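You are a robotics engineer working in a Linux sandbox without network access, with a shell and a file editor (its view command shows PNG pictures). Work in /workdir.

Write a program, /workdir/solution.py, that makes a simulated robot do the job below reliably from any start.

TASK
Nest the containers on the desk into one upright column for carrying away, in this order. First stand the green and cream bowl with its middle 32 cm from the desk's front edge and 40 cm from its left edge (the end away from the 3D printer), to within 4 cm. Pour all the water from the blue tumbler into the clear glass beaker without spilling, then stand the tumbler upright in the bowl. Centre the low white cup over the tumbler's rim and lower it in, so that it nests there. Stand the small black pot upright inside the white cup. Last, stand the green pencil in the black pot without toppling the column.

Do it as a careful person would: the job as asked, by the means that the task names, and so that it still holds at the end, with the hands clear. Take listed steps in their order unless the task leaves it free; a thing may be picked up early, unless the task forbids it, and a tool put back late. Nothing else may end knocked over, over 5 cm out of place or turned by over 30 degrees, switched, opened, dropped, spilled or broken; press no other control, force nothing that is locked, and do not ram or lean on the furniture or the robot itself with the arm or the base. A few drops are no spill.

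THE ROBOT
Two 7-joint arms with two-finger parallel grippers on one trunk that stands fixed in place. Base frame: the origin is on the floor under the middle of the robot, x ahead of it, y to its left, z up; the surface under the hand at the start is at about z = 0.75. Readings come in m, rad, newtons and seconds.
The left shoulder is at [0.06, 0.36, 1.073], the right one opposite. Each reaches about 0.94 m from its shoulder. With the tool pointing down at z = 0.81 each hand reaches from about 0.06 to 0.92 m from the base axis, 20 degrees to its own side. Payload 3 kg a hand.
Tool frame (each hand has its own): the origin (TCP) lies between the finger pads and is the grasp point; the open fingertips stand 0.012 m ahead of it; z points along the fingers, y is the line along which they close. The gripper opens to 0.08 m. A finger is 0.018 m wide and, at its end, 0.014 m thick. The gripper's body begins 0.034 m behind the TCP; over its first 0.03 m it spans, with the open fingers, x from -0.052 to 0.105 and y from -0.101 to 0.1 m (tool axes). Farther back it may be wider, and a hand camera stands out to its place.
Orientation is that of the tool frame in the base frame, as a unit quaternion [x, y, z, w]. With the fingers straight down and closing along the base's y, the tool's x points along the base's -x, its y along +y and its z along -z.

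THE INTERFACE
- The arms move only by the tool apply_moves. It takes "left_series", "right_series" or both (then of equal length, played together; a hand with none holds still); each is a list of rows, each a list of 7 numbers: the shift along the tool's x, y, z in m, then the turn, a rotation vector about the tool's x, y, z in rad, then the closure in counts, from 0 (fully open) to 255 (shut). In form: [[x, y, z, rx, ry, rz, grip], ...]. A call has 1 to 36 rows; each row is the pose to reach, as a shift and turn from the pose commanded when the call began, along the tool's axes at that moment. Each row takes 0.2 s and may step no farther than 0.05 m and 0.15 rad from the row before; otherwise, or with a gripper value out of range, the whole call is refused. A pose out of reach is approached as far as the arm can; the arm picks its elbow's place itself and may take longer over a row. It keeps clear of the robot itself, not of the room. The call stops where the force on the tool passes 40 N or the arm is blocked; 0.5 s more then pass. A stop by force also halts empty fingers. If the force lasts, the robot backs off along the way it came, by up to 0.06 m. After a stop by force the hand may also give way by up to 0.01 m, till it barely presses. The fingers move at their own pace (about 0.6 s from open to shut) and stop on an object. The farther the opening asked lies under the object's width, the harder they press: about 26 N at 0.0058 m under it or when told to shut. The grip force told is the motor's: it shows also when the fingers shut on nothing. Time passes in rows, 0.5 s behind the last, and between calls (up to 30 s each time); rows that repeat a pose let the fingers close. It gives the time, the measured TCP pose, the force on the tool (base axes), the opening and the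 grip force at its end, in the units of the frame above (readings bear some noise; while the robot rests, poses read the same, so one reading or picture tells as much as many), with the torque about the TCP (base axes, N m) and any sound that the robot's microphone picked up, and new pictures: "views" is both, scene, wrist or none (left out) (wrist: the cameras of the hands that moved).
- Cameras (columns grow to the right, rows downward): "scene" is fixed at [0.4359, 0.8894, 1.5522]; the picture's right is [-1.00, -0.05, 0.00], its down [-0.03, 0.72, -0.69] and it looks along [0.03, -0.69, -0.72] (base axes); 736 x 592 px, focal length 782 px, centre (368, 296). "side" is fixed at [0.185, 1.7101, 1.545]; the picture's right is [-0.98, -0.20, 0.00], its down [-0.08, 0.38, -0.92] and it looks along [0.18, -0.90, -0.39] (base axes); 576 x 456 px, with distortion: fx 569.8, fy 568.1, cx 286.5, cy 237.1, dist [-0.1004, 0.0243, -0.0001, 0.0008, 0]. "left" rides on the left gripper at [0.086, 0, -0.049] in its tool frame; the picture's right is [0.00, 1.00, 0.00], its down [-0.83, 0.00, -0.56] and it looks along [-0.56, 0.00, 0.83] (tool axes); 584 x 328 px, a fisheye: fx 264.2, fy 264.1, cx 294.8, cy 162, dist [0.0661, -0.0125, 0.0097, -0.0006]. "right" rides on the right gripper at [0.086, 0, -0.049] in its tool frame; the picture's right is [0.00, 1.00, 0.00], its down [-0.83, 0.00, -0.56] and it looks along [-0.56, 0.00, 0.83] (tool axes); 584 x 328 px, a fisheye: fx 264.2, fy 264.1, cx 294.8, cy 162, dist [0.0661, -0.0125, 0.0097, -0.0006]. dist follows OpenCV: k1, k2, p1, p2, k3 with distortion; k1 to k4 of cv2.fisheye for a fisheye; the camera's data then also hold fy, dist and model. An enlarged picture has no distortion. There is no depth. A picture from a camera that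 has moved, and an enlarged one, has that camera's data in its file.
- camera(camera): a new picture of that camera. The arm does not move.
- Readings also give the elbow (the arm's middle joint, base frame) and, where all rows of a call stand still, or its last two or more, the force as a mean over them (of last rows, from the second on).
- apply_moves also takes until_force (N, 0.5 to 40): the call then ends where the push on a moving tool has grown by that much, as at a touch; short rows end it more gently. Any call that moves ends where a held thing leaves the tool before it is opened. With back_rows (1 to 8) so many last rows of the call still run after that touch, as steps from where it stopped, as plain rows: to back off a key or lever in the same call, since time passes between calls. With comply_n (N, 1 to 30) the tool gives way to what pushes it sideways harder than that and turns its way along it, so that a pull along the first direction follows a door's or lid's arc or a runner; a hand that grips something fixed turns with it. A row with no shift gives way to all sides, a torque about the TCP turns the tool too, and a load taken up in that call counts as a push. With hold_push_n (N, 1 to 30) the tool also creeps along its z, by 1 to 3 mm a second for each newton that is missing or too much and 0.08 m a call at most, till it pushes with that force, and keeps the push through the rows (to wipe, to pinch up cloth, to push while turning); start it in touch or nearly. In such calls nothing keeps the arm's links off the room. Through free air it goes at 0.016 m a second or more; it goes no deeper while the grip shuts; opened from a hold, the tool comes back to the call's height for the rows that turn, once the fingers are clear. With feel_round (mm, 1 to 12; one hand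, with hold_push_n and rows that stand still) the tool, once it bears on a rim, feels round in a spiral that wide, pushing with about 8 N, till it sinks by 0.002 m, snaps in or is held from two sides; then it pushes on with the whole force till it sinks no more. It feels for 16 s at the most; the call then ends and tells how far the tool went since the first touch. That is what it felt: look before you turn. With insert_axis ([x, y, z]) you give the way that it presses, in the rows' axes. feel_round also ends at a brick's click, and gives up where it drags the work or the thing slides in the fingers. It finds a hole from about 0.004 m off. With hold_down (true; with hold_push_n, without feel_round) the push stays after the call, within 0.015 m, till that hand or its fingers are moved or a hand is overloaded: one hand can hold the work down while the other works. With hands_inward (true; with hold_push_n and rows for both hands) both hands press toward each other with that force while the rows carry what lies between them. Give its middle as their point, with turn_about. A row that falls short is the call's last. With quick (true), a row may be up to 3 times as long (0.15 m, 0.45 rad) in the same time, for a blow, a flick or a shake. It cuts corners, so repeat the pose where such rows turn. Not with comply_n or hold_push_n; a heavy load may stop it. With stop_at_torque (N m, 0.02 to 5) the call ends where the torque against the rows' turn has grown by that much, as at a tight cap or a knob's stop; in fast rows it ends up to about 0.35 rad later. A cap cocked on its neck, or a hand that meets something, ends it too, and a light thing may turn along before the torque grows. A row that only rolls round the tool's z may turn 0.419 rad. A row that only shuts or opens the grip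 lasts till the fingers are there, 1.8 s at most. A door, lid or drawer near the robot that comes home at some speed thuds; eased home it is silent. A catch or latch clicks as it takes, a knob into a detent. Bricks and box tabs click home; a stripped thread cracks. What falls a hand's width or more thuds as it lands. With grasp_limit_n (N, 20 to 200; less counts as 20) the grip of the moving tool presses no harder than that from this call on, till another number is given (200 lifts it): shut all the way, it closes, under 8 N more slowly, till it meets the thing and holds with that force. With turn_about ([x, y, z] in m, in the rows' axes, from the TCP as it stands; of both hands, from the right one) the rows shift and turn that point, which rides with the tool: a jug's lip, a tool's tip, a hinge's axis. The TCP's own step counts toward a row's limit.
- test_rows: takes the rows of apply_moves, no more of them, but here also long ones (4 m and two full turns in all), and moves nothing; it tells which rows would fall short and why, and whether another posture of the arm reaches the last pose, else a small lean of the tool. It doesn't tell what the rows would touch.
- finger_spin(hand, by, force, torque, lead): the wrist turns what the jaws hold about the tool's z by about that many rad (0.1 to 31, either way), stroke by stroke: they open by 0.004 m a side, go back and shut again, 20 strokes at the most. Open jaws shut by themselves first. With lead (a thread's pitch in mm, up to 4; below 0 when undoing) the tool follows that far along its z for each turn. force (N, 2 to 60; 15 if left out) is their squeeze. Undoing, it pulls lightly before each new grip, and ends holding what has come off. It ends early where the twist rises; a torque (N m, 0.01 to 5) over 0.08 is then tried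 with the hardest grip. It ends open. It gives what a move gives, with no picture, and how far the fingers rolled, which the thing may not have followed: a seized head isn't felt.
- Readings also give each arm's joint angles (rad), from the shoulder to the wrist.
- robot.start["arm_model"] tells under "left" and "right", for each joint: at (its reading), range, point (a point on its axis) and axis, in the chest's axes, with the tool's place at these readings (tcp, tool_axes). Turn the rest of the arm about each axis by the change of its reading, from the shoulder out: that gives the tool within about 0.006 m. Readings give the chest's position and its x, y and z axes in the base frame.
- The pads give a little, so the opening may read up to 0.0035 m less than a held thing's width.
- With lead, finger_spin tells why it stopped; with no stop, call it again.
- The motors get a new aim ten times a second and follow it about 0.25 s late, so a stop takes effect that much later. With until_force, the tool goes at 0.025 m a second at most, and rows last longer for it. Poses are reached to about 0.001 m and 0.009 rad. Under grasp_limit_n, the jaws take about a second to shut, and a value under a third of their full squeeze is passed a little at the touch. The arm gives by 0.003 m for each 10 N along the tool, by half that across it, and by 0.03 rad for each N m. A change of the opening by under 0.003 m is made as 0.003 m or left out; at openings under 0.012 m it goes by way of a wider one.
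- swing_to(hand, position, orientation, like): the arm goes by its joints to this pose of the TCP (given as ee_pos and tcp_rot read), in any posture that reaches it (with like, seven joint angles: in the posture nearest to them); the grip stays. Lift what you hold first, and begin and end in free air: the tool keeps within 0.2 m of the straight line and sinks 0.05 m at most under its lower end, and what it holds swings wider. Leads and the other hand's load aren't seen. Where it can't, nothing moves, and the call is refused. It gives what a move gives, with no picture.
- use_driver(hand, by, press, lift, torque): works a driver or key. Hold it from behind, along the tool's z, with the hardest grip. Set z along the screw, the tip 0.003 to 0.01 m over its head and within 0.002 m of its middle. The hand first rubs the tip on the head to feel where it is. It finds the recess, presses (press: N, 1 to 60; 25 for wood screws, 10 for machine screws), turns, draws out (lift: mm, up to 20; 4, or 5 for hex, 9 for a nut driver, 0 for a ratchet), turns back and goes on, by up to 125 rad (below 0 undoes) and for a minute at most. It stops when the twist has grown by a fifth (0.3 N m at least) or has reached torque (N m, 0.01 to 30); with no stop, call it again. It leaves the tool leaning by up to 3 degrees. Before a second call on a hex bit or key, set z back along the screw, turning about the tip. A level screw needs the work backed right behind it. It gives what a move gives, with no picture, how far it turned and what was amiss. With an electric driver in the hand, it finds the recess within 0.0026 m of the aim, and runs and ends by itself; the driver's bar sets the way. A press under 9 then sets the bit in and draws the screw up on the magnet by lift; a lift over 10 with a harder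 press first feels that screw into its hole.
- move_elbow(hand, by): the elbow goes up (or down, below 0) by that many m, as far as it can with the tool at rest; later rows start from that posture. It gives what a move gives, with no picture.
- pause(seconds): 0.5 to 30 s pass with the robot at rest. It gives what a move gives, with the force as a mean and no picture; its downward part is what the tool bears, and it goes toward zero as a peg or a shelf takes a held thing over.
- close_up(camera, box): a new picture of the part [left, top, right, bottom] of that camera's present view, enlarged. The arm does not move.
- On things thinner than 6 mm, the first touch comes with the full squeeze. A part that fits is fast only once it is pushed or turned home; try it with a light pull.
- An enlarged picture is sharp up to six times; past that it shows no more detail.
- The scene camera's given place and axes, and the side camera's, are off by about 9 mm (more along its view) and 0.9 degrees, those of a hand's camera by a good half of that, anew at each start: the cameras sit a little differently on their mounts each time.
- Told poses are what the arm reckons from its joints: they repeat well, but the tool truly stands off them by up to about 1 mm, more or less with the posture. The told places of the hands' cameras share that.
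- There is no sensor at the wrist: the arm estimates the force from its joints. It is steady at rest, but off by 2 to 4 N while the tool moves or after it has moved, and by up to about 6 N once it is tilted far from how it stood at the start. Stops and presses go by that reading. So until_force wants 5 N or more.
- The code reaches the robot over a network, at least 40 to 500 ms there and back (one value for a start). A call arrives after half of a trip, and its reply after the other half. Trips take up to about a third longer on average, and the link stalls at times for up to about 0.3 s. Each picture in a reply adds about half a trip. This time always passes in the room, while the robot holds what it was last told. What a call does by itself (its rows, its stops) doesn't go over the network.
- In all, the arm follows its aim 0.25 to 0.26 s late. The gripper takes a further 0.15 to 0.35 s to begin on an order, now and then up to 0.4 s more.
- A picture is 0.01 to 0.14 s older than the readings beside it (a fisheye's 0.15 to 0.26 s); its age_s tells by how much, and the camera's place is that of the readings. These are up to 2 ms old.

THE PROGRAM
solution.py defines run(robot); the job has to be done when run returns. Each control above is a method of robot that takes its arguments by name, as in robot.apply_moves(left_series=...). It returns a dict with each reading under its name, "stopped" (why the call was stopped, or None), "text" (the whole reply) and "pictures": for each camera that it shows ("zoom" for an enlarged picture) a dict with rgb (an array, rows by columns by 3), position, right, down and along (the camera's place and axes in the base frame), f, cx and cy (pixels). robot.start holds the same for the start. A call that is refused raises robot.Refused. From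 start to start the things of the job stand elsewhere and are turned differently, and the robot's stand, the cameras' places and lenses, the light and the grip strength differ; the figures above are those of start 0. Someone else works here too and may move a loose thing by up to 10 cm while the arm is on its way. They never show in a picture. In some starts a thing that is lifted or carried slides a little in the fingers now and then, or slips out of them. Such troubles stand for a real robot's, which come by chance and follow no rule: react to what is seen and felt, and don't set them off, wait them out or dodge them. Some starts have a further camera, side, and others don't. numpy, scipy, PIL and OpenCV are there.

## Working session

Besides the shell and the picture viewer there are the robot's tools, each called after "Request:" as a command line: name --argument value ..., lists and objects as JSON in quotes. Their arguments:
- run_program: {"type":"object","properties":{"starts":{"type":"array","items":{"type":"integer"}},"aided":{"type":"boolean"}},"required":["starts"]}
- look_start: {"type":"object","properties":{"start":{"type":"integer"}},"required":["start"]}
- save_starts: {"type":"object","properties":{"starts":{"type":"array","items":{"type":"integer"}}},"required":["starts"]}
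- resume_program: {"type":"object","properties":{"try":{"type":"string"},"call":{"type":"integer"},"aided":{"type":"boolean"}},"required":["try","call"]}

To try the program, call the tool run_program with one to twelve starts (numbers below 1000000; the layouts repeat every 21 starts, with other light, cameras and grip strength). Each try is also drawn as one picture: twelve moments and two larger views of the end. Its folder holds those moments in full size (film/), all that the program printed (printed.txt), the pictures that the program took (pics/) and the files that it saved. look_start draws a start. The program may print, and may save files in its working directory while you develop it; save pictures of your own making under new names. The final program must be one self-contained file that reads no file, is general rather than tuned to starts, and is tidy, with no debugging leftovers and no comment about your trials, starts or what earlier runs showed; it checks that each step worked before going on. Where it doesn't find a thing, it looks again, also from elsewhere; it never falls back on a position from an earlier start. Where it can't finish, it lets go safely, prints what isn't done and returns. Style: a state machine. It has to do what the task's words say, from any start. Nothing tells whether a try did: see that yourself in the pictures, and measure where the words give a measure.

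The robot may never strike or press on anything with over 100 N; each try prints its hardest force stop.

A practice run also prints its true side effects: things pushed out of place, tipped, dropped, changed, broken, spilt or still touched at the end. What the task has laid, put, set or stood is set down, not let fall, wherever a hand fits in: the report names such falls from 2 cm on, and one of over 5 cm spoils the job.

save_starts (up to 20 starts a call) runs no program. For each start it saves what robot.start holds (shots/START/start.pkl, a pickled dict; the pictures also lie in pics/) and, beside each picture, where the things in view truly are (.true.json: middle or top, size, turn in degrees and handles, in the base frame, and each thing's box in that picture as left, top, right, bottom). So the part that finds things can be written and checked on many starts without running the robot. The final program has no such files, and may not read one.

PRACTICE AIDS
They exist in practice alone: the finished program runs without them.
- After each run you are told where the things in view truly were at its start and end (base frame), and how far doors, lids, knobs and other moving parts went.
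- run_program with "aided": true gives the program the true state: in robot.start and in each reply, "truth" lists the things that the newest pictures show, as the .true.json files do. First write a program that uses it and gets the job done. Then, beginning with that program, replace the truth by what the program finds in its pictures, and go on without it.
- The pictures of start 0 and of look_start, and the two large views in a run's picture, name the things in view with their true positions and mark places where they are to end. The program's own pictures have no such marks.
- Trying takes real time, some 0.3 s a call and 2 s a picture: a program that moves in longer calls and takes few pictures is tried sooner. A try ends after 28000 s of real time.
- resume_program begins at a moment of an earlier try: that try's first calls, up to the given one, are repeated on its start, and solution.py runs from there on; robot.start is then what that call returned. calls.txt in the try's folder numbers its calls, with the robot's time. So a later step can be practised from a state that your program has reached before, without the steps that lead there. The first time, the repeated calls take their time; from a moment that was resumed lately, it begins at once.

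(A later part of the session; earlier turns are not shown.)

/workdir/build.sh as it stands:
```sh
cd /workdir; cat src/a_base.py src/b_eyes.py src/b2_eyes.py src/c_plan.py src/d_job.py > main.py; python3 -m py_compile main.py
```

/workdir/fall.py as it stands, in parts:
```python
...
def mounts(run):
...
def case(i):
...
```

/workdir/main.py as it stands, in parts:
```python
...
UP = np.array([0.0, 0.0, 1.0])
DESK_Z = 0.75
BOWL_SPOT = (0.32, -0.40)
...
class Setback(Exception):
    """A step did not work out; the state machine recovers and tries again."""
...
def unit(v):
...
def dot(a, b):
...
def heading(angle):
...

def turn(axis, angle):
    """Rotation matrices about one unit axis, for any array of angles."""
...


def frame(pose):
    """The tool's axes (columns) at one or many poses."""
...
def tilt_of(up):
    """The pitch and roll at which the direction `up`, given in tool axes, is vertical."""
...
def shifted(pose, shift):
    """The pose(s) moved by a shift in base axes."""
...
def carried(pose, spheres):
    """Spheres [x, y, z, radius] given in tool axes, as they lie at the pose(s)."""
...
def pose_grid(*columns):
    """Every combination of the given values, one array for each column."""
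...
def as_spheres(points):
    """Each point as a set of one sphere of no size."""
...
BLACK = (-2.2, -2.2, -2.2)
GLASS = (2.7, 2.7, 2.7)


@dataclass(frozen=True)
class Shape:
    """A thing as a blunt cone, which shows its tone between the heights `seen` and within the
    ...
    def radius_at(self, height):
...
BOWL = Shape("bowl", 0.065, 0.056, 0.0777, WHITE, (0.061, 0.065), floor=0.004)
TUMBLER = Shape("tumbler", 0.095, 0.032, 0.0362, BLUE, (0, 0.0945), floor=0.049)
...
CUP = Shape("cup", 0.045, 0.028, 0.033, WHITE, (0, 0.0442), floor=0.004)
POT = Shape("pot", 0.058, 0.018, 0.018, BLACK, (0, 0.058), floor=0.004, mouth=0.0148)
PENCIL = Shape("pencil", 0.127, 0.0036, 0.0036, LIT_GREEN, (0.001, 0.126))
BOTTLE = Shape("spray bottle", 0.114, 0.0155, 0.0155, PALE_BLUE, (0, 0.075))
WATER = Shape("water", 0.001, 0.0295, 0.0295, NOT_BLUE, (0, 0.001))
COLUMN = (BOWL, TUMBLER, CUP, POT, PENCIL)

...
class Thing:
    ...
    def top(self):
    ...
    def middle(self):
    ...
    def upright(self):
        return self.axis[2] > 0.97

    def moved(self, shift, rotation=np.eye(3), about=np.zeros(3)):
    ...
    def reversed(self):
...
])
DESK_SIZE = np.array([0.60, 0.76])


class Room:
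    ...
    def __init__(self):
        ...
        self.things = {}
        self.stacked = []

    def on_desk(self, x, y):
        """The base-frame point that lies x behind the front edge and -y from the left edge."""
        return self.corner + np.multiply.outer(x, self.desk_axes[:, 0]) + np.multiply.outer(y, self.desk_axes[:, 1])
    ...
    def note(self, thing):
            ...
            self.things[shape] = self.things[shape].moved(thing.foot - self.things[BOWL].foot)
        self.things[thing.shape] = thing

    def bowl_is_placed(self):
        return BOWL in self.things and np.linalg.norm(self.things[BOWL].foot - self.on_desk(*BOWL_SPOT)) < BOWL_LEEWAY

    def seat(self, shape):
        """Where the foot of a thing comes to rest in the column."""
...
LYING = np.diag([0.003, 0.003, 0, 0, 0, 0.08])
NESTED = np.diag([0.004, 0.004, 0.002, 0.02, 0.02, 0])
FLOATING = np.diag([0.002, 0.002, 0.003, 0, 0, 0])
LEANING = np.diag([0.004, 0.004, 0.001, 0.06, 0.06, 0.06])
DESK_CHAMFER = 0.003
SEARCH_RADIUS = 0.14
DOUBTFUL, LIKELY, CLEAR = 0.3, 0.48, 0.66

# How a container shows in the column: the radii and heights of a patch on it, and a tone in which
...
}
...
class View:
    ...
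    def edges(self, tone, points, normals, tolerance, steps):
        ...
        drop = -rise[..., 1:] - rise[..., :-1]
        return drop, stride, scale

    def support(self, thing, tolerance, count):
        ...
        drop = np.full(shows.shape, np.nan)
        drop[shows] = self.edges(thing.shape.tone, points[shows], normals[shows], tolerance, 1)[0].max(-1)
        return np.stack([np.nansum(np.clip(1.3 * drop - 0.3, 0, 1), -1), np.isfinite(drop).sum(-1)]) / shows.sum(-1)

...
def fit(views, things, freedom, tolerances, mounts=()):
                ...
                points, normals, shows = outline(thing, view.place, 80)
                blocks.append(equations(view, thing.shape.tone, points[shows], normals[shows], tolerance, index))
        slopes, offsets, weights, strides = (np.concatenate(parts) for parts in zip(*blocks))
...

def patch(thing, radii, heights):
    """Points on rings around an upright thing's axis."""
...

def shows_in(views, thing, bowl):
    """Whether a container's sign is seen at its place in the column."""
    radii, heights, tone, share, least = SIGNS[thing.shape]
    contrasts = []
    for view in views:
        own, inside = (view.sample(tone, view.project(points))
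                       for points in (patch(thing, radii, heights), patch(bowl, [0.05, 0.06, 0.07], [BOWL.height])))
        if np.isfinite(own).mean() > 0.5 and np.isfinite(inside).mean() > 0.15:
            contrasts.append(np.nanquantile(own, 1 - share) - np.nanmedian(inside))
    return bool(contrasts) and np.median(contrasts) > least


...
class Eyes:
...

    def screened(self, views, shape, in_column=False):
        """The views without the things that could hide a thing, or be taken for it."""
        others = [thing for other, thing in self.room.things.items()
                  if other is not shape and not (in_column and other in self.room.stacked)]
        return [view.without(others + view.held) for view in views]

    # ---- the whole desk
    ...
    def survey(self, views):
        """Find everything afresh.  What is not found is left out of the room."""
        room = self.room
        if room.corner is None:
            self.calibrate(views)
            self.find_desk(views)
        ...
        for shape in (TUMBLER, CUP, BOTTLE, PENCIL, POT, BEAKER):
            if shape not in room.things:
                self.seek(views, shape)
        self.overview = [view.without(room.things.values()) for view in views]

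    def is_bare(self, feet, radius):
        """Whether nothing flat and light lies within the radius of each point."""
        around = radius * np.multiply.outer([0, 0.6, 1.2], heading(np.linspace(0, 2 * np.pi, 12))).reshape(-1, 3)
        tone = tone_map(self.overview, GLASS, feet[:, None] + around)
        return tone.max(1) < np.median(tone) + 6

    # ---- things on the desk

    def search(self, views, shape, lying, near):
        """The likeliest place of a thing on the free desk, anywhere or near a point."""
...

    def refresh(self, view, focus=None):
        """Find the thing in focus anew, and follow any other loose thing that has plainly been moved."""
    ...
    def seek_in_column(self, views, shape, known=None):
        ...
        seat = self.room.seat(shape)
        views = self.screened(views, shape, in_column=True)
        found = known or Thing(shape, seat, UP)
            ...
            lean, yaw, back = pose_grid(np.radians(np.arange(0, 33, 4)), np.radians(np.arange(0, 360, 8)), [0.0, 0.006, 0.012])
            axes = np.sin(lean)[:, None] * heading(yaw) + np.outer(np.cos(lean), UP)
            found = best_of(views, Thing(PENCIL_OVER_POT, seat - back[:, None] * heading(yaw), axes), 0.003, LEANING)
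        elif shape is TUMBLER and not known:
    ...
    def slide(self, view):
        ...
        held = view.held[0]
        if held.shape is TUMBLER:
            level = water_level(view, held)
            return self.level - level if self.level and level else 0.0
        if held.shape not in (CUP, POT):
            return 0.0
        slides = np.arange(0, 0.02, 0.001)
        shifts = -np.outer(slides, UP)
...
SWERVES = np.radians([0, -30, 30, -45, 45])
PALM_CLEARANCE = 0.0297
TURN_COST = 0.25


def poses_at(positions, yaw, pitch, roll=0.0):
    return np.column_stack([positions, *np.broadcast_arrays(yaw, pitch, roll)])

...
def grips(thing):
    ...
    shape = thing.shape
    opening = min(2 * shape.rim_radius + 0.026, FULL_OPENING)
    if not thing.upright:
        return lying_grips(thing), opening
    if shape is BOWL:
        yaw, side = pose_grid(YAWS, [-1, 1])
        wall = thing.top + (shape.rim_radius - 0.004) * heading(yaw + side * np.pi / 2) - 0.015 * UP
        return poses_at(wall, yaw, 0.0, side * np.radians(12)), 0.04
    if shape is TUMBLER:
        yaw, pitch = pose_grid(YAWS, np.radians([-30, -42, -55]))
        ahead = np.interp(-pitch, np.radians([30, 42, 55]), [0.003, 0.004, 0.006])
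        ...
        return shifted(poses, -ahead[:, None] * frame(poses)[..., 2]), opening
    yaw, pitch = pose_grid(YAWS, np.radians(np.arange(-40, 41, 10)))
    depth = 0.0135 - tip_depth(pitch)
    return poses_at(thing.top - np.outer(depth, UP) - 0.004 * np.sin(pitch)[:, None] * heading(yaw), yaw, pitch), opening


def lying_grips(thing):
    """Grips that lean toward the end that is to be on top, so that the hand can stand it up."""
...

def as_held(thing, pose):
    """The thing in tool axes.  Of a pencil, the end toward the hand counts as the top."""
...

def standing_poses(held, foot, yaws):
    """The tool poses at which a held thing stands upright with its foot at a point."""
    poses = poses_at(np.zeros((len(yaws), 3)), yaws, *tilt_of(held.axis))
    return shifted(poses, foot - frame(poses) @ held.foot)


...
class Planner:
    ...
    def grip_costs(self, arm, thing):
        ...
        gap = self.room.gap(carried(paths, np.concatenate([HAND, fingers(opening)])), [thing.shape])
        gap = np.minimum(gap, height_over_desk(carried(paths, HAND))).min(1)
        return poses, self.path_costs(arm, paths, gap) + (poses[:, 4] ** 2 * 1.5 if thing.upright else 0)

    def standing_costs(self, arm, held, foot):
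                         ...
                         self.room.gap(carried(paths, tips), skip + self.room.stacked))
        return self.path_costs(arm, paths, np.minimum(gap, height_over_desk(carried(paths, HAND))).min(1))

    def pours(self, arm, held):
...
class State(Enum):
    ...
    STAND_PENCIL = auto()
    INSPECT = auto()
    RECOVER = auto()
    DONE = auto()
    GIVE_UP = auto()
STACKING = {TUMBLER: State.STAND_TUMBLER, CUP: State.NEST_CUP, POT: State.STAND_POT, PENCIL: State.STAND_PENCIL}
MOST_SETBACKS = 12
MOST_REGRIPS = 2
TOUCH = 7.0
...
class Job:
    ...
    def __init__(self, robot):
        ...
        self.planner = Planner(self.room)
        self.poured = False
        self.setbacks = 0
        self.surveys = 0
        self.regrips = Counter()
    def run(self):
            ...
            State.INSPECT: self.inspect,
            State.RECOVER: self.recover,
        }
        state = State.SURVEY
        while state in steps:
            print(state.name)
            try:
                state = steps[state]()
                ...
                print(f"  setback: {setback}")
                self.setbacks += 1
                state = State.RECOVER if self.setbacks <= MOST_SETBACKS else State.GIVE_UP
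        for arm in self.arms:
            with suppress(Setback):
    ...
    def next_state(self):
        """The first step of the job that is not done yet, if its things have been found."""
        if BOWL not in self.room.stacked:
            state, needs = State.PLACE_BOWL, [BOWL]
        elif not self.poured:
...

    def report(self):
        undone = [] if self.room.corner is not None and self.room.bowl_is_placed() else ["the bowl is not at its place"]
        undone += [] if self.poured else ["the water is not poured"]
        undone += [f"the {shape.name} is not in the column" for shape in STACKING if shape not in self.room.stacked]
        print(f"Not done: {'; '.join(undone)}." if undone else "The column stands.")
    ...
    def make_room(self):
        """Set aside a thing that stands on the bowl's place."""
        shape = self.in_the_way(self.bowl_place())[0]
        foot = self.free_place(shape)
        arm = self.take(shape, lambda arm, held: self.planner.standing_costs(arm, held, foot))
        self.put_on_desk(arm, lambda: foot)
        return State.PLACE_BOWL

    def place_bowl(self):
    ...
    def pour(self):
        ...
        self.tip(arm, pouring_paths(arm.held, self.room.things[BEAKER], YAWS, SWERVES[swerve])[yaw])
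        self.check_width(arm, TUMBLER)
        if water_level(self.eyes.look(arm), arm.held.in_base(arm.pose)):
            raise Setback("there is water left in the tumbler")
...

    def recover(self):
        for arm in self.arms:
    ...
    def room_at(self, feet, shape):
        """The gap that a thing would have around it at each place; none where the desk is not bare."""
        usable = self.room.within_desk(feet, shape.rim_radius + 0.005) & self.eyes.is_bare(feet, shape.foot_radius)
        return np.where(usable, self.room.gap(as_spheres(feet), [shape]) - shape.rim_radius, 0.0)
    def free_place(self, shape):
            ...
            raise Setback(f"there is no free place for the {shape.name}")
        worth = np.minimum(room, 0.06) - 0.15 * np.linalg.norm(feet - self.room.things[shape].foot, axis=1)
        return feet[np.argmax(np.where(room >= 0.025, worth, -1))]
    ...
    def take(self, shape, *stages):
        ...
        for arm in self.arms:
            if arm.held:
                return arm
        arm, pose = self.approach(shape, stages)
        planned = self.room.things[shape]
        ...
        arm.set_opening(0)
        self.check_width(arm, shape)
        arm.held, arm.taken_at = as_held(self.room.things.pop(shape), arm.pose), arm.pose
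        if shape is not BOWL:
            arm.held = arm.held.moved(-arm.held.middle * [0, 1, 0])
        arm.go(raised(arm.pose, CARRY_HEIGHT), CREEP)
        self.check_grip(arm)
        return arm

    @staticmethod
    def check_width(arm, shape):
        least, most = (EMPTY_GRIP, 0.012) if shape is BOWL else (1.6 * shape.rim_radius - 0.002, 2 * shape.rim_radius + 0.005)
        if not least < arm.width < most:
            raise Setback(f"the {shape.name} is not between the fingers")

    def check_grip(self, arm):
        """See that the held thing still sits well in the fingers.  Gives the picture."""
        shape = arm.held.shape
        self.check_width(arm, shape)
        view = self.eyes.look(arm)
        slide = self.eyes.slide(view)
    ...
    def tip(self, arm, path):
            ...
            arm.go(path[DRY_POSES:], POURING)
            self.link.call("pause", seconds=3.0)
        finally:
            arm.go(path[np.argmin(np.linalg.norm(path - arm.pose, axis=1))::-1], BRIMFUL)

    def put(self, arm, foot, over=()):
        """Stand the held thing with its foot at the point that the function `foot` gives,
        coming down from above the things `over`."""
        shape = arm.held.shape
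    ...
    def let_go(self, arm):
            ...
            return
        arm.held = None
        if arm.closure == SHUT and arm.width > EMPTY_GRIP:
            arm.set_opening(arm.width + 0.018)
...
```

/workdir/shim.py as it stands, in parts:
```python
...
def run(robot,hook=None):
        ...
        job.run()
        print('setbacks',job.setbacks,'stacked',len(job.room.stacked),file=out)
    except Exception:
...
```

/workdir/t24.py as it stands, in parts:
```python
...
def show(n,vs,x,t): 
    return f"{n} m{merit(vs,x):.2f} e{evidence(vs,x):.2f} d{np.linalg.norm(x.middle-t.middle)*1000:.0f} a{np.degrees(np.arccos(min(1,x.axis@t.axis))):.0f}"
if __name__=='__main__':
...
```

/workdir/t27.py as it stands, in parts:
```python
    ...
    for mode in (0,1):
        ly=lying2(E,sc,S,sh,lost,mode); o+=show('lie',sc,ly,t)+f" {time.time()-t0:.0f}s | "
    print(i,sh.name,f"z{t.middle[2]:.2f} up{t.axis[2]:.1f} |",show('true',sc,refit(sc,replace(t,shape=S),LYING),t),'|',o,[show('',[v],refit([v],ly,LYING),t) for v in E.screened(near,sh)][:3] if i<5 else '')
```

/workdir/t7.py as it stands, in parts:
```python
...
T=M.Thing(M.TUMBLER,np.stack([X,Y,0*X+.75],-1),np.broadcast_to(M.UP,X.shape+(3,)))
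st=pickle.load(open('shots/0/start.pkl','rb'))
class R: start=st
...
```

```bash
cd /workdir && cat > t28.py <<'E'
from fall import *
import warnings; warnings.simplefilter('ignore')
def dark(v,t):
    own=v.sample(M.BLACK,v.project(M.patch(t,[.003,.006,.009,.012],[.057]))); desk=v.sample(M.BLACK,v.project(M.patch(t,[.05,.065,.08],[0])))
    return np.nanquantile(own,.7)-np.nanmedian(desk) if np.isfinite(own).mean()>.5 else np.nan
for d in sorted(glob.glob('runs/01[345]_*')):
    run=d[5:]; rec=load(run); m=mounts(run)[0]; o=[]; f=[]
    for i,r in enumerate(rec):
        T=truth(r)
        if M.POT not in T or abs(T[M.POT].foot[2]-.75)>.002 or r['held']: continue
        if i<8 or ('take' in r['stack'] and target(r) is M.POT):
            v=view(r,m).without([t for s,t in T.items() if s is not M.POT]); (f if i<8 else o).append(dark(v,T[M.POT]))
    print(run[4:],'far med %.1f'%np.nanmedian(f),'near',np.round(o,1)[:4],end=' || ' if hash(run)%2 else '\n')
print()
for i in range(6):
    room,E,far,near,t=case(i); o=[]
    for v in E.screened(far+near,M.POT):
        own=v.sample(M.BLACK,v.project(t.middle+np.outer(np.linspace(-.02,.02,9),t.axis)+[0,0,.017])); desk=v.sample(M.BLACK,v.project(M.patch(M.Thing(M.POT,t.middle*[1,1,0]+[0,0,.75],M.UP),[.05,.065,.08],[0])))
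        o.append(np.nanquantile(own,.7)-np.nanmedian(desk))
    print('top of lying',np.round(o,1))
E
python3 t28.py
```

```text
start12 far med 9.4 near [10.6 10.6 10.3]
start13 far med 9.7 near [11.2 10.5  9.9]
start14 far med 9.1 near [10.3  7.5  6.5] || start15 far med 10.1 near [9.2 8.8 nan]
start16 far med 11.4 near [11.9 11.7  8.9] || start17 far med 11.1 near [11.6 10.1  9.3]
start18 far med 10.1 near [11.2 10.6  9.7]
start19 far med 9.7 near [9.5 7.1 5.3] || start20 far med 9.5 near [8.7 8.5 8.2]
start22 far med 9.9 near [9.2 8.2 8.7] || start24 far med 10.7 near [10.2 10.1  9.8]
start25 far med 9.3 near [11.5 11.   6.1 10.8] || start26 far med 10.5 near [10.6 10.4 11.5] || start27 far med 9.8 near [10.5  nan  nan] || start28 far med 8.5 near [10.5  8.1  7.2]
start29 far med 9.3 near [ 9.7  9.8  9.6 11. ] || start30 far med 9.1 near [ 9.   9.8 10.4]
start31 far med 11.6 near [12.7 12.   7.7]
start32 far med 9.9 near [11.5  nan  5.3] || start33 far med 10.1 near [10.5  nan  9.7  9.1] || start34 far med 9.4 near [10.7 10.8  9.9] || start35 far med 9.3 near [10.7  8.1  6.2] || start36 far med 9.9 near [9.9 7.3 nan]
start37 far med 11.1 near [10.1 10.5  8.6 11.2] || 
top of lying [ 0.7 -0.2 -1.1 -0.1  1.8  1.2  2.   1.8  1.   0.   0.3  1.7]
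top of lying [1.7 2.  1.8 1.4 1.5 0.8 1.2 2.  1.9 0.7 0.7 1. ]
top of lying [-1.2 -1.9 -1.2 -1.7 -1.5 -1.6 -2.5 -2.9 -0.6 -1.1 -2.4  0.1]
top of lying [ 0.4  0.1 -0.3 -0.6 -0.3 -0.3  0.1  0.  -0.2  0.8 -0.  -0.5]
top of lying [-0.1 -0.  -0.1 -0.6 -0.6 -0.5 -0.6 -1.6 -0.9 -0.3  0.3  0.8]
top of lying [0.3 1.2 1.4 0.8 1.6 2.1 2.1 2.3]
```

```bash
cd /workdir && grep -A22 "^STAND_POT" runs/015_start33/log.txt | cut -c1-175 | head -24; cat t8.py
```

```text
STAND_POT
    #140 t=294.9 travel<approach<take l n=10 p=[0.504, -0.054, 0.906] w=0.0617 ypr=[45.0, -0.0, 0.0] q=[-1.3, -0.9, 1.9, 1.9, 1.0, 1.1, 0.2]
      eyes pic47 pot m=0.77 iv=1.00 | bow [-1,1,-1] tum [-1,1,-1] bea [1,-1,0] cup [-1,1,-7] pot [-1,1,0] pen [0,1,0] spr [1,-1,0]
    #142 t=296.8 approach<take<stack l n=6 p=[0.503, -0.055, 0.845] w=0.0617 ypr=[0.0, 0.0, 0.0] q=[-1.4, -1.0, 2.0, 1.9, 1.0, 1.0, 0.1]
      ** MOVED printed pot [0.504, -0.056, 0.779] -> [0.57, 0.012, 0.779] tilt 0
      eyes pic48 pot m=0.90 iv=0.39 | bow [-1,1,-1] tum [-1,1,-1] bea [1,-1,0] cup [-1,1,-7] pot [-17,-10,0] pen [0,1,0] spr [1,-1,0]
    #144 t=298.9 approach<take<stack l n=6 p=[0.503, -0.055, 0.906] w=0.0617 ypr=[-0.0, -0.0, -0.0] q=[-1.3, -0.9, 1.9, 1.9, 1.0, 1.1, 0.2]
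    #145 t=301.4 travel<approach<take l n=6 p=[0.554, 0.002, 0.906] w=0.0617 ypr=[-0.0, -0.0, -0.0] q=[-1.4, -0.9, 1.9, 1.9, 1.0, 1.1, 0.3]
      eyes pic49 pot m=0.77 iv=1.00 | bow [-1,1,-1] tum [-1,1,-1] bea [1,-1,0] cup [-1,1,-7] pot [-3,1,0] pen [0,1,0] spr [1,-1,0]
    #147 t=303.1 approach<take<stack l n=4 p=[0.554, 0.002, 0.906] w=0.0617 ypr=[15.0, -0.0, -0.0] q=[-1.4, -0.9, 1.9, 1.9, 1.0, 1.1, 0.3]
    #148 t=304.9 travel<approach<take l n=4 p=[0.567, 0.013, 0.907] w=0.0617 ypr=[15.0, -0.0, -0.0] q=[-1.5, -0.9, 1.9, 1.9, 1.0, 1.1, 0.3]
      eyes pic50 pot m=0.71 iv=1.00 | bow [-1,1,-1] tum [-1,1,-1] bea [1,-1,0] cup [-1,1,-7] pot [-1,1,0] pen [0,1,0] spr [1,-1,0]
    #150 t=306.9 approach<take<stack l n=6 p=[0.569, 0.013, 0.844] w=0.0617 ypr=[15.0, -0.0, -0.0] q=[-1.6, -1.0, 2.0, 1.9, 1.1, 1.0, 0.2]
      eyes pic51 pot m=0.86 iv=0.91 | bow [-1,1,-1] tum [-1,1,-1] bea [1,-1,0] cup [-1,1,-7] pot [-1,1,0] pen [0,1,0] spr [1,-1,0]
    #152 t=308.2 take<stack l n=3 p=[0.569, 0.014, 0.84] w=0.0617 ypr=[15.0, -0.0, -0.0] q=[-1.6, -1.0, 2.0, 1.9, 1.1, 1.0, 0.2]
    #153 t=310.5 take<stack l n=7 p=[0.569, 0.013, 0.806] w=0.0617 ypr=[15.0, -0.0, -0.0] q=[-1.6, -1.0, 2.1, 1.9, 1.1, 1.0, 0.2]
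      eyes pic52 pot m=0.87 iv=0.72 | bow [-1,1,-1] tum [-1,1,-1] bea [1,-1,0] cup [-1,1,-7] pot [-1,2,0] pen [0,1,0] spr [1,-1,0]
    #155 t=312.2 set_opening<take<stack l n=3 p=[0.569, 0.013, 0.807] w=0.0369 ypr=[15.0, 0.0, 0.0] q=[-1.6, -1.0, 2.1, 1.9, 1.1, 1.0, 0.2]
    #156 t=313.8 take<stack l n=5 p=[0.569, 0.013, 0.826] w=0.0369 ypr=[15.0, 0.0, 0.0] q=[-1.6, -1.0, 2.0, 1.9, 1.1, 1.0, 0.2] heldErr=[-1.0, 0.0, -0.0] tilt=0
      slide 1.0
    #158 t=317.3 travel<put<stack l n=12 p=[0.668, 0.107, 0.925] w=0.0369 ypr=[15.0, 0.0, 0.0] q=[-1.8, -1.0, 1.9, 1.7, 1.0, 1.2, 0.1] heldErr=[-2.0, -0.0, -0.0] tilt=0
      eyes pic54 bowl m=1.00 iv=0.83 | bow [0,1,-1] tum [0,1,-1] bea [1,-1,0] cup [0,1,-7] pot - pen [0,1,0] spr [1,-1,0]
    #160 t=318.7 put<stack l n=3 p=[0.668, 0.106, 0.92] w=0.0369 ypr=[15.0, 0.0, 0.0] q=[-1.8, -1.0, 1.9, 1.7, 1.0, 1.2, 0.1] heldErr=[-1.0, -0.0, 0.0] tilt=0
from vt import *
import time,sys
for run in (sys.argv[1:] or RUNS):
    rec=load(run); n=sum(1 for r in rec[:8] if ('survey' in r['stack'])); T=truth(rec[n-1]); room=M.Room(); E=M.Eyes(None,room)
    vs=[view(r,E.mounts) for r in rec[:n]]; t=time.time()
    E.survey(vs)
    c=np.array(rec[n-1]['truth']['black desk top_top']['top'])+[-.3,.38,0]
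    out=f"{run[4:]} desk {np.round((room.corner-c)[:2]*1000,0)} {np.degrees(np.arcsin(room.desk_axes[1,0])):.1f} "
    for sh in (M.BOWL,M.TUMBLER,M.CUP,M.BOTTLE,M.PENCIL,M.POT,M.BEAKER):
        f=room.things.get(sh)
        if not f: out+=sh.name[:3]+' MISSING '; continue
        tr=T.get(sh) or M.Thing(sh,room.on_desk(.228,-.69),M.UP)
        out+=f"{sh.name[:3]} {np.linalg.norm(f.middle-tr.middle)*1000:.1f}({M.merit(E.screened(vs,sh),f):.2f}) "
    print(out,f"t {time.time()-t:.1f}",room.stacked,flush=True)
```

```bash
cd /workdir && cp -r src src_old2 && python3 - <<'E'
import re
def sub(f,a,b):
    s=open(f).read(); assert s.count(a)==1,(f,a,s.count(a)); open(f,'w').write(s.replace(a,b))
A='src/a_base.py'
sub(A,'''GLASS = (2.7, 2.7, 2.7)
''','''GLASS = (2.7, 2.7, 2.7)
LIGHTER_OR_DARKER = (2.2, 2.2, 2.2)
''')
sub(A,'''WATER = Shape(''','''TOWER = Shape("printed tower", 0.247, 0.024, 0.024, BLACK, (0, 0.247))
WATER = Shape(''')
sub(A,'''        return self.axis[2] > 0.97
''','''        return self.axis[..., 2] > 0.97

    @property
    def vertical(self):
        return np.abs(self.axis[..., 2]) > 0.97

    @property
    def tone(self):
        """The pot is black only while it stands; fallen, it mirrors the lamps."""
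        return LIGHTER_OR_DARKER if self.shape is POT and not np.all(self.upright) else self.shape.tone
''')
sub(A,'''DESK_SIZE = np.array([0.60, 0.76])
''','''DESK_SIZE = np.array([0.60, 0.76])
TOWER_SPOT = (0.52, -0.08)
''')
sub(A,'''        self.stacked = []

''','''        self.stacked = []
        self.last_seen = {}

''')
sub(A,'''        self.things[thing.shape] = thing
''','''        self.things[thing.shape] = thing
        self.last_seen[thing.shape] = thing.middle

    def over_bowl(self, thing):
        return BOWL in self.things and np.linalg.norm((thing.middle - self.things[BOWL].foot)[:2]) < BOWL.rim_radius
''')
B='src/b_eyes.py'
sub(B,'''NESTED = np.diag([0.004, 0.004, 0.002, 0.02, 0.02, 0])
''','''PERCHED = np.diag([0.004, 0.004, 0.004, 0.08, 0.08, 0.08])
''')
sub(B,'''SEARCH_RADIUS = 0.14
DOUBTFUL, LIKELY, CLEAR = 0.3, 0.48, 0.66
''','''MOVED_RADIUS = 0.14
FALLEN_RADIUS = 0.25
DOUBTFUL, LIKELY, CLEAR = 0.3, 0.48, 0.66
FALLEN_EVIDENCE = 0.8
MOUTH_DARKNESS = 5.5
''')
sub(B,'''        return drop, stride, scale
''','''        return np.abs(drop) if tone is LIGHTER_OR_DARKER else drop, stride, scale
''')
sub(B,'self.edges(thing.shape.tone, points[shows]','self.edges(thing.tone, points[shows]')
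sub(B,'equations(view, thing.shape.tone,','equations(view, thing.tone,')
C='src/b2_eyes.py'
sub(C,'''def shows_in(views, thing, bowl):
    """Whether a container's sign is seen at its place in the column."""
    radii, heights, tone, share, least = SIGNS[thing.shape]
    contrasts = []
    for view in views:
        own, inside = (view.sample(tone, view.project(points))
                       for points in (patch(thing, radii, heights), patch(bowl, [0.05, 0.06, 0.07], [BOWL.height])))
        if np.isfinite(own).mean() > 0.5 and np.isfinite(inside).mean() > 0.15:
            contrasts.append(np.nanquantile(own, 1 - share) - np.nanmedian(inside))
    return bool(contrasts) and np.median(contrasts) > least
''','''def contrast(views, tone, points, share, ground):
    """By how much the given share of the points exceeds the ground in a tone; not a number if unseen."""
    contrasts = []
    for view in views:
        own, other = (view.sample(tone, view.project(where)) for where in (points, ground))
        if np.isfinite(own).mean() > 0.5 and np.isfinite(other).mean() > 0.15:
            contrasts.append(np.nanquantile(own, 1 - share) - np.nanmedian(other))
    return np.median(contrasts) if contrasts else np.nan


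def shows_in(views, thing, bowl):
    """Whether a container's sign is seen at its place in the column."""
    radii, heights, tone, share, least = SIGNS[thing.shape]
    return contrast(views, tone, patch(thing, radii, heights), share, patch(bowl, [0.05, 0.06, 0.07], [BOWL.height])) > least


def right_way_up(views, pot):
    """A vertical pot, turned so that its top is the end where the dark mouth is."""
    standing = pot if pot.upright else pot.reversed()
    darkness = contrast(views, BLACK, patch(standing, *SIGNS[POT][:2]), 0.3, patch(standing, [0.05, 0.065, 0.08], [0]))
    return standing.reversed() if darkness < MOUTH_DARKNESS else standing
''')
sub(C,'''    def screened(self, views, shape, in_column=False):
        """The views without the things that could hide a thing, or be taken for it."""
        others = [thing for other, thing in self.room.things.items()
                  if other is not shape and not (in_column and other in self.room.stacked)]
        return [view.without(others + view.held) for view in views]
''','''    def screened(self, views, shape, over_bowl=False):
        """The views without the things that could hide a thing, or be taken for it."""
        others = [thing for other, thing in self.room.things.items()
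                  if other is not shape and not (over_bowl and other in self.room.stacked)]
        tower = Thing(TOWER, self.room.on_desk(*TOWER_SPOT), UP)
        return [view.without([*others, tower, *view.held]) for view in views]
''')
sub(C,'''        room = self.room
        if room.corner is None:
''','''        room, last_seen = self.room, dict(self.room.last_seen)
        if room.corner is None:
''')
sub(C,'''            if shape not in room.things:
                self.seek(views, shape)
        self.overview''','''            if shape not in room.things:
                self.seek(views, shape)
                if shape in CONTAINERS and shape in last_seen:
                    self.seek_fallen(views, shape, last_seen[shape])
        if POT in room.things and POT not in room.stacked and room.things[POT].vertical:
            room.note(right_way_up(self.screened(views, POT), room.things[POT]))
        self.overview''')
s=open(C).read(); i=s.index('    def search(self'); j=s.index('    def refresh(')
s=s[:i]+'''    def free_grid(self, shape, spacing, near, radius):
        """A grid over the desk, and which of its points are free for a thing: all, or those near a point."""
        grid = self.room.on_desk(*np.meshgrid(np.arange(0.01, DESK_SIZE[0], spacing), -np.arange(0.01, DESK_SIZE[1], spacing)))
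        free = self.room.gap(as_spheres(grid), [shape]) > shape.foot_radius - 0.012
        return grid, free if near is None else free & (np.linalg.norm((grid - near)[..., :2], axis=-1) < radius)

    def search_standing(self, views, shape, near, radius, upside_down=False):
        grid, free = self.free_grid(shape, 0.006, near, radius)
        candidates = standing_at(shape, grid[free])
        return best_of(views, candidates.reversed() if upside_down else candidates, 0.005, STANDING)

    def search_lying(self, views, shape, near, radius):
        """Try all headings at the points where the thing's tone stands out, or where its edges are dense."""
        spacing = 0.004
        grid, free = self.free_grid(shape, spacing, near, radius)
        middles = grid + shape.radius_at(shape.height / 2) * UP
        if shape is POT:
            free[free] = is_bare(views, grid[free], shape.height / 2)
            edges = [np.tanh(np.hypot(*np.gradient(view.sample(BLACK, view.project(middles))))) for view in views]
            relief = ndimage.uniform_filter(np.ma.masked_invalid(edges).mean(0).filled(0), int(2.5 * shape.rim_radius / spacing))
        else:
            relief = ndimage.white_tophat(tone_map(views, shape.tone, middles), int(3 * shape.rim_radius / spacing) + 3)
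        index, yaw = pose_grid(np.argsort(relief[free])[-300:], np.linspace(0, np.pi if shape is PENCIL else 2 * np.pi, 30))
        axes = unit(heading(yaw) + (shape.rim_radius - shape.foot_radius) / shape.height * UP)
        return best_of(views, Thing(shape, middles[free][index] - shape.height / 2 * axes, axes), 0.004, LYING)

    def search_perched(self, views, shape):
        """Try the ways in which a thing can lie on the bowl's rim and against the tumbler."""
        bearing, out, height, tilt = pose_grid(np.radians(np.arange(0, 360, 7.5)), np.arange(0.04, 0.076, 0.007),
                                               np.arange(0.06, 0.105, 0.007), np.radians(np.arange(-30, 91, 15)))
        middles = self.room.things[BOWL].foot + out[:, None] * heading(bearing) + np.outer(height, UP)
        axes = leaning(tilt, bearing)
        return best_of(views, Thing(shape, middles - shape.height / 2 * axes, axes), 0.005, PERCHED)

    def seek(self, views, shape, near=None, least=LIKELY):
        """Look for a thing, anywhere or near a point, and note it in the room.  Tells whether it is found."""
        views = self.screened(views, shape)
        found = (self.search_lying if shape is PENCIL else self.search_standing)(views, shape, near, MOVED_RADIUS)
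        if merit(views, found) > least:
            self.room.note(found)
        return self.room.things.get(shape) is found

    def seek_fallen(self, views, shape, near):
        """Note a container as fallen if the pictures bear that out better than that it stands."""
        room = self.room
        on_desk = self.screened(views, shape)
        lying = self.search_lying(on_desk, shape, near, FALLEN_RADIUS)
        if shape is POT and dot(lying.axis, lying.middle - room.on_desk(*BOWL_SPOT)) < 0:
            lying = lying.reversed()  # both ends look alike; what glances off the bowl tips away from it
        finds = [(on_desk, lying), (on_desk, self.search_standing(on_desk, shape, near, FALLEN_RADIUS, upside_down=True))]
        if TUMBLER in room.stacked:
            over_bowl = self.screened(views, shape, over_bowl=True)
            finds.append((over_bowl, self.search_perched(over_bowl, shape)))
        best = max(finds, key=lambda find: evidence(*find))
        if evidence(*best) > max(FALLEN_EVIDENCE, evidence(on_desk, room.things[shape]) if shape in room.things else 0):
            room.note(best[1])

    def confirm(self, views, shape):
        """Whether a thing is where the room has it, as far as the views tell.  Corrects its place."""
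        known = self.room.things[shape]
        over_bowl = self.room.over_bowl(known)
        screened = self.screened(views, shape, over_bowl)
        if in_view(screened, known) < 0.3:
            return True
        fitted = refit(screened, known, PERCHED if over_bowl and shape is not BOWL else STANDING if known.vertical else LYING)
        score = merit(screened, fitted)
        if score > LIKELY:
            self.room.note(fitted)
        if score > CLEAR:
            return True
        fallen = shape in CONTAINERS and not known.upright
        return not fallen and self.seek(views, shape, known.middle, max(score + 0.15, LIKELY)) or score > DOUBTFUL

'''+s[j:]
open(C,'w').write(s)
sub(C,'''    def is_bare(self, feet, radius):
        """Whether nothing flat and light lies within the radius of each point."""
        around = radius * np.multiply.outer([0, 0.6, 1.2], heading(np.linspace(0, 2 * np.pi, 12))).reshape(-1, 3)
        tone = tone_map(self.overview, GLASS, feet[:, None] + around)
        return tone.max(1) < np.median(tone) + 6

''','')
sub(C,'''def patch(thing''','''def is_bare(views, feet, radius):
    """Whether nothing flat and light lies within the radius of each point."""
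    around = radius * np.multiply.outer([0, 0.6, 1.2], heading(np.linspace(0, 2 * np.pi, 12))).reshape(-1, 3)
    tone = tone_map(views, GLASS, feet[:, None] + around)
    return tone.max(1) < np.median(tone) + 6


def patch(thing''')
sub(C,'self.screened(views, shape, in_column=True)','self.screened(views, shape, over_bowl=True)')
sub(C,'''            axes = np.sin(lean)[:, None] * heading(yaw) + np.outer(np.cos(lean), UP)
            found = best_of(views, Thing(PENCIL_OVER_POT, seat - back[:, None] * heading(yaw), axes), 0.003, LEANING)''',
'''            found = best_of(views, Thing(PENCIL_OVER_POT, seat - back[:, None] * heading(yaw), leaning(lean, yaw)), 0.003, LEANING)''')
sub(C,'''        if held.shape is TUMBLER:
            level = water_level(view, held)
            return self.level - level if self.level and level else 0.0
        if held.shape not in (CUP, POT):
            return 0.0
''','''        if held.shape not in CONTAINERS or not held.upright:
            return 0.0
        if held.shape is TUMBLER:
            level = water_level(view, held)
            return self.level - level if self.level and level else 0.0
''')
sub(A,'''def turn(axis, angle):''','''def leaning(tilt, bearing):
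    """Directions that lean from the vertical by `tilt`, toward the heading `bearing`."""
    return np.sin(tilt)[:, None] * heading(bearing) + np.outer(np.cos(tilt), UP)


def turn(axis, angle):''')
sub(A,'''COLUMN = (BOWL, TUMBLER, CUP, POT, PENCIL)''','''CONTAINERS = (TUMBLER, CUP, POT)
COLUMN = (BOWL, *CONTAINERS, PENCIL)''')

P='src/c_plan.py'
sub(P,'''    opening = min(2 * shape.rim_radius + 0.026, FULL_OPENING)
    if not thing.upright:
        return lying_grips(thing), opening
''','''    opening = min(2 * shape.rim_radius + 0.026, FULL_OPENING)
    if shape is PENCIL:
        return np.concatenate([righting_grips(lying, [0.035, 0.05]) for lying in (thing, thing.reversed())]), opening
    if not thing.vertical:
        return np.concatenate([righting_grips(thing, [0.3 * shape.height]), lengthwise_grips(thing)]), FULL_OPENING
''')
sub(P,'''    if shape is TUMBLER:
        yaw, pitch = pose_grid(YAWS, np.radians([-30, -42, -55]))''','''    if shape is TUMBLER and thing.upright:
        yaw, pitch = pose_grid(YAWS, np.radians([-30, -42, -55]))''')
sub(P,'''    yaw, pitch = pose_grid(YAWS, np.radians(np.arange(-40, 41, 10)))
    depth = 0.0135 - tip_depth(pitch)
    return poses_at(thing.top - np.outer(depth, UP) - 0.004''','''    yaw, pitch = pose_grid(YAWS, np.radians(np.arange(-40, 41, 10) if thing.upright else [-40, -30, 30, 40]))
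    upper_end, depth = thing.top if thing.upright else thing.foot, 0.0135 - tip_depth(pitch)
    return poses_at(upper_end - np.outer(depth, UP) - 0.004''')
s=open(P).read(); i=s.index('def lying_grips'); j=s.index('def as_held')
s=s[:i]+'''def bearing_of(thing):
    return np.arctan2(thing.axis[1], thing.axis[0])


def righting_grips(thing, depths):
    """Grips across a lying thing that lean toward its top, so that the hand can stand it up.
    They hold it the given depths from the top, or less if the palm would touch its rim."""
    half_turns, lean, depth = pose_grid(np.arange(-2, 3), np.radians([15, 25, 35, 45]), depths)
    off_axis = np.abs(np.arccos(thing.axis[2]) - lean)
    depth = np.minimum(depth, (PALM_CLEARANCE + AHEAD_OF_PADS - thing.shape.rim_radius * np.sin(off_axis)) / np.abs(np.cos(off_axis)))
    pads = thing.top - np.outer(depth, thing.axis) + AHEAD_OF_PADS * leaning(lean, bearing_of(thing) + 0 * lean)
    pads[:, 2] = np.maximum(pads[:, 2], DESK_Z + 0.0007 + tip_depth(lean))
    poses = poses_at(pads, bearing_of(thing) + np.pi * half_turns, np.where(half_turns % 2, lean, -lean))
    return poses[(np.abs(poses[:, 3]) <= YAWS[-1]) & (off_axis < MOST_OFF_AXIS)]


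def lengthwise_grips(thing):
    """Grips on the two ends of a lying thing, for taking it out of a tight place."""
    half_turns, pitch = pose_grid(np.arange(-2, 2) + 0.5, np.radians([-30, -15, 0, 15, 30]))
    yaw = bearing_of(thing) + np.pi * half_turns
    poses = poses_at(thing.middle + (thing.shape.foot_radius - 0.002) * leaning(-pitch, yaw), yaw, pitch)
    return poses[(np.abs(yaw) <= YAWS[-1]) & (thing.shape is not TUMBLER) & (abs(thing.axis[2]) < 0.2)]


'''+s[j:]
open(P,'w').write(s)
sub(P,'''def standing_poses(held, foot, yaws):
    """The tool poses at which a held thing stands upright with its foot at a point."""
    poses = poses_at(np.zeros((len(yaws), 3)), yaws, *tilt_of(held.axis))
    return shifted(poses, foot - frame(poses) @ held.foot)
''','''def can_stand(held):
    """Whether the hand is on the side of a held thing's top."""
    return held.axis[2] < -0.15


def standing_poses(held, foot, yaws):
    """The tool poses at which a held thing stands upright on a point, or else lies on it."""
    up = held.axis if can_stand(held) else unit(held.axis[2] * held.axis - [0, 0, 1])
    underside = held.foot if can_stand(held) else held.middle - held.shape.rim_radius * up
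    poses = poses_at(np.zeros((len(yaws), 3)), yaws, *tilt_of(up))
    return shifted(poses, foot - frame(poses) @ underside)
''')
sub(P,'''PALM_CLEARANCE = 0.0297
TURN_COST = 0.25
''','''PALM_CLEARANCE = 0.0297
AHEAD_OF_PADS = 0.005
MOST_OFF_AXIS = np.radians(78)
TURN_COST = 0.25
LAYING_COST = 8.0
''')
sub(P,'''        return self.path_costs(arm, paths, np.minimum(gap, height_over_desk(carried(paths, HAND))).min(1))
''','''        gap = np.minimum(gap, height_over_desk(carried(paths, HAND))).min(1)
        return self.path_costs(arm, paths, gap) + (0 if can_stand(held) else LAYING_COST)
''')

J='src/d_job.py'
sub(J,'''    INSPECT = auto()
''','''    INSPECT = auto()
    STAND_UP = auto()
''')
sub(J,'MOST_SETBACKS = 12\n','MOST_STEPS = 45\n')
sub(J,'''        self.poured = False
        self.setbacks = 0
''','''        self.poured = False
        self.spilt = False
''')
sub(J,'''            State.RECOVER: self.recover,
        }
        state = State.SURVEY
        while state in steps:
            print(state.name)
''','''            State.STAND_UP: self.stand_up,
            State.RECOVER: self.recover,
        }
        state = State.SURVEY
        for _ in range(MOST_STEPS):
            print(state.name)
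            if state not in steps:
                break
''')
sub(J,'''                self.setbacks += 1
                state = State.RECOVER if self.setbacks <= MOST_SETBACKS else State.GIVE_UP
''','''                state = State.RECOVER
''')
sub(J,'''        if BOWL not in self.room.stacked:
            state, needs''','''        if self.fallen():
            return State.STAND_UP
        if BOWL not in self.room.stacked:
            state, needs''')
sub(J,'''    def report(self):''','''    def fallen(self):
        return [shape for shape in CONTAINERS if shape in self.room.things and not self.room.things[shape].upright]

    def report(self):''')
sub(J,'''        undone += [] if self.poured else ["the water is not poured"]
''','''        undone += ["the water is spilt"] if self.spilt else [] if self.poured else ["the water is not poured"]
''')
sub(J,'''        shape = self.in_the_way(self.bowl_place())[0]
        foot = self.free_place(shape)
        arm = self.take(shape, lambda arm, held: self.planner.standing_costs(arm, held, foot))
        self.put_on_desk(arm, lambda: foot)
        return State.PLACE_BOWL
''','''        self.set_aside(self.in_the_way(self.bowl_place())[0])
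        return State.PLACE_BOWL
''')
sub(J,'''    def recover(self):''','''    def stand_up(self):
        """Bring a fallen container to a free place.  Where one grip can't right it, it is laid on its side first."""
        shape = self.fallen()[0]
        self.spilt |= shape is TUMBLER and not self.poured
        self.set_aside(shape)
        return State.SURVEY

    def recover(self):''')
sub(J,'self.eyes.is_bare(feet, shape.foot_radius)','is_bare(self.eyes.overview, feet, shape.rim_radius + 0.005)')
sub(J,'''worth = np.minimum(room, 0.06) - 0.15''','''worth = np.minimum(room, 0.06 if self.room.things[shape].upright else 0.11) - 0.15''')
sub(J,'''        self.check_width(arm, TUMBLER)
''','''        self.check_width(arm, arm.held)
''')
sub(J,'''        self.check_width(arm, shape)
        arm.held, arm.taken_at = as_held(self.room.things.pop(shape), arm.pose), arm.pose
''','''        self.check_width(arm, self.room.things[shape].in_tool(arm.pose))
        arm.held, arm.taken_at = as_held(self.room.things.pop(shape), arm.pose), arm.pose
''')
sub(J,'''    def check_width(arm, shape):
        least, most = (EMPTY_GRIP, 0.012) if shape is BOWL else (1.6 * shape.rim_radius - 0.002, 2 * shape.rim_radius + 0.005)
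        if not least < arm.width < most:
            raise Setback(f"the {shape.name} is not between the fingers")
''','''    def holds(arm, held):
        """Whether the fingers stand as far apart as the thing between them is wide."""
        width = held.shape.height if abs(held.axis[1]) > 0.7 else 2 * held.shape.rim_radius
        least, most = (EMPTY_GRIP, 0.012) if held.shape is BOWL else (0.8 * width - 0.002, 1.1 * width + 0.005)
        return least < arm.width < most

    def check_width(self, arm, held):
        if not self.holds(arm, held):
            raise Setback(f"the {held.shape.name} is not between the fingers")
''')
sub(J,'''        shape = arm.held.shape
        self.check_width(arm, shape)
        view''','''        shape = arm.held.shape
        self.check_width(arm, arm.held)
        view''')
sub(J,'''        finally:
            arm.go(path[np.argmin(np.linalg.norm(path - arm.pose, axis=1))::-1], BRIMFUL)
''','''        finally:
            self.link.call("pause", seconds=1.0)
            if self.holds(arm, arm.held):
                arm.go(path[np.argmin(np.linalg.norm(path - arm.pose, axis=1))::-1], BRIMFUL)
''')
sub(J,'self.link.call("pause", seconds=3.0)','self.link.call("pause", seconds=2.5)')
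sub(J,'''        coming down from above the things `over`."""''','''        coming down from above the things `over`.  Gives the thing as it is left."""''')
sub(J,'''            self.check_width(arm, shape)
            self.eyes.refresh(self.eyes.look(arm), BOWL''','''            self.check_width(arm, arm.held)
            self.eyes.refresh(self.eyes.look(arm), BOWL''')
sub(J,'''        self.check_width(arm, shape)
        self.release(arm)

    def put_on_desk(self, arm, foot):
        shape = arm.held.shape
        self.put(arm, foot)
        self.room.note(Thing(shape, foot(), UP))
        self.eyes.refresh(self.eyes.look(arm), shape)

    @staticmethod
    def release(arm):
        """Open the fingers and draw the hand back."""
        shape, arm.held = arm.held.shape, None
''','''        self.check_width(arm, arm.held)
        left = arm.held.in_base(seated)
        self.release(arm)
        return left

    def put_on_desk(self, arm, foot):
        left = self.put(arm, foot)
        self.room.note(left)
        self.eyes.refresh(self.eyes.look(arm), left.shape)

    def set_aside(self, shape):
        foot = self.free_place(shape)
        arm = self.take(shape, lambda arm, held: self.planner.standing_costs(arm, held, foot))
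        self.put_on_desk(arm, lambda: foot)

    def part_with(self, arm):
        """Note that the hand's thing is no longer held, and where it left.  Gives its shape."""
        shape, arm.held = arm.held.shape, None
        self.room.last_seen[shape] = arm.pose[:3]
        return shape

    def release(self, arm):
        """Open the fingers and draw the hand back."""
        shape = self.part_with(arm)
''')
sub(J,'''        arm.held = None
        if arm.closure''','''        if arm.held:
            self.part_with(arm)
        if arm.closure''')
E
sh build.sh && sed -i "s/print('setbacks',job.setbacks,'stacked'/print('stacked'/" shim.py && grep -n "NESTED\|SEARCH_RADIUS\|setbacks" main.py
cat > t29.py <<'E'
from fall import *
import sys,time,warnings; warnings.simplefilter('ignore')
from main import *
class L: 
    def __init__(s,r): s.readings=r
st=pickle.load(open('shots/0/start.pkl','rb'))
for i in map(int,sys.argv[1:]):
    room,E,far,near,t=case(i); sh=t.shape; t0=time.time(); b=room.things[BOWL].foot
    if sh is POT and CUP in room.things and i!=5:
        room.things[replace(CUP,name='other')]=room.things.pop(CUP)
    if i==5: room.stacked.append(CUP)
    E.seek(far,sh); E.seek_fallen(far,sh,b+0.07*unit((t.middle-b)*[1,1,0]))
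    x=room.things.get(sh)
    if x is not None and sh is POT and x.vertical: x=right_way_up(E.screened(far,POT),x)
    o=f"{i} {sh.name} up{t.axis[2]:.1f} z{t.middle[2]:.2f}: "+(f"d{np.linalg.norm(x.middle-t.middle)*1000:.0f} a{np.degrees(np.arccos(min(1,x.axis@t.axis))):.0f}" if x else 'MISSING')+f" {time.time()-t0:.0f}s"
    if x is not None:
        room.note(x)
        class R: start=st; Refused=Exception
        job=Job(R); job.room=room; job.eyes=E; job.planner=Planner(room); E.overview=[v.without(room.things.values()) for v in far]
        try:
            foot=job.free_place(sh); arm,pose=job.planner.best_grip(job.arms,x,[lambda a,h: job.planner.standing_costs(a,h,foot)])
            h=as_held(x,pose); o+=f" | foot {foot.round(2)} {arm.side} z{pose[2]:.3f} ypr {np.degrees(pose[3:]).round()} axis {h.axis.round(2)} stand {can_stand(h)}"
        except Setback as e: o+=' | '+str(e)
    print(o,flush=True)
E
python3 t29.py 0 1 2 3 4 5 6 & python3 t29.py 7 8 9 10 11 12 13 14 > v/o2; wait; cat v/o2
```

```text
0 pot up-0.0 z0.77: d2 a2 24s | foot [0.5  0.17 0.75] left z0.773 ypr [-4. 25.  0.] axis [ 0.91  0.   -0.42] stand True
1 pot up0.0 z0.77: d1 a2 25s | no arm has a clear grip on the pot
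2 pot up-0.0 z0.77: d1 a2 22s | no arm has a clear grip on the pot
3 pot up0.0 z0.77: d2 a2 20s | foot [0.5  0.17 0.75] left z0.773 ypr [-19.  25.   0.] axis [ 0.91  0.   -0.42] stand True
4 pot up-0.0 z0.77: d2 a2 22s | foot [ 0.52 -0.08  0.75] right z0.773 ypr [78. 25.  0.] axis [ 0.91 -0.   -0.42] stand True
5 pot up0.0 z0.77: d1 a1 20s | foot [0.62 0.2  0.75] left z0.782 ypr [-70.  30.   0.] axis [-0.  1.  0.] stand False
6 pot up0.9 z0.84: d3 a4 15s | foot [0.46 0.19 0.75] right z0.854 ypr [-23. -15.   0.] axis [-0.12  0.   -0.99] stand True
7 cup up0.1 z0.78: d2 a1 15s | foot [ 0.79 -0.15  0.75] right z0.803 ypr [-125.  -30.    0.] axis [ 0.06  0.99 -0.1 ] stand False
8 cup up0.3 z0.84: d1 a5 16s | foot [ 0.45 -0.05  0.75] right z0.851 ypr [ 4. 25.  0.] axis [ 0.67 -0.   -0.74] stand True
9 cup up1.0 z0.84: d1 a1 15s | foot [ 0.46 -0.02  0.75] left z0.859 ypr [30.  0.  0.] axis [-0.05  0.02 -1.  ] stand True
10 cup up0.4 z0.84: d4 a7 17s | foot [ 0.79 -0.2   0.75] right z0.856 ypr [79. 25.  0.] axis [ 0.57 -0.   -0.82] stand True
11 pot up1.0 z0.78: d3 a0 17s | foot [ 0.63 -0.11  0.75] left z0.809 ypr [-90. -20.   0.] axis [ 0.34  0.   -0.94] stand True
12 pot up1.0 z0.78: d4 a0 20s | foot [0.55 0.03 0.75] left z0.808 ypr [ 0. 10.  0.] axis [-0.17  0.   -0.98] stand True
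13 cup up1.0 z0.77: d1 a0 15s | foot [0.45 0.02 0.75] right z0.795 ypr [15. 10.  0.] axis [-0.17  0.   -0.98] stand True
14 cup up1.0 z0.77: d1 a0 16s | foot [ 0.48 -0.05  0.75] right z0.795 ypr [45. 10.  0.] axis [-0.17  0.   -0.98] stand True
```

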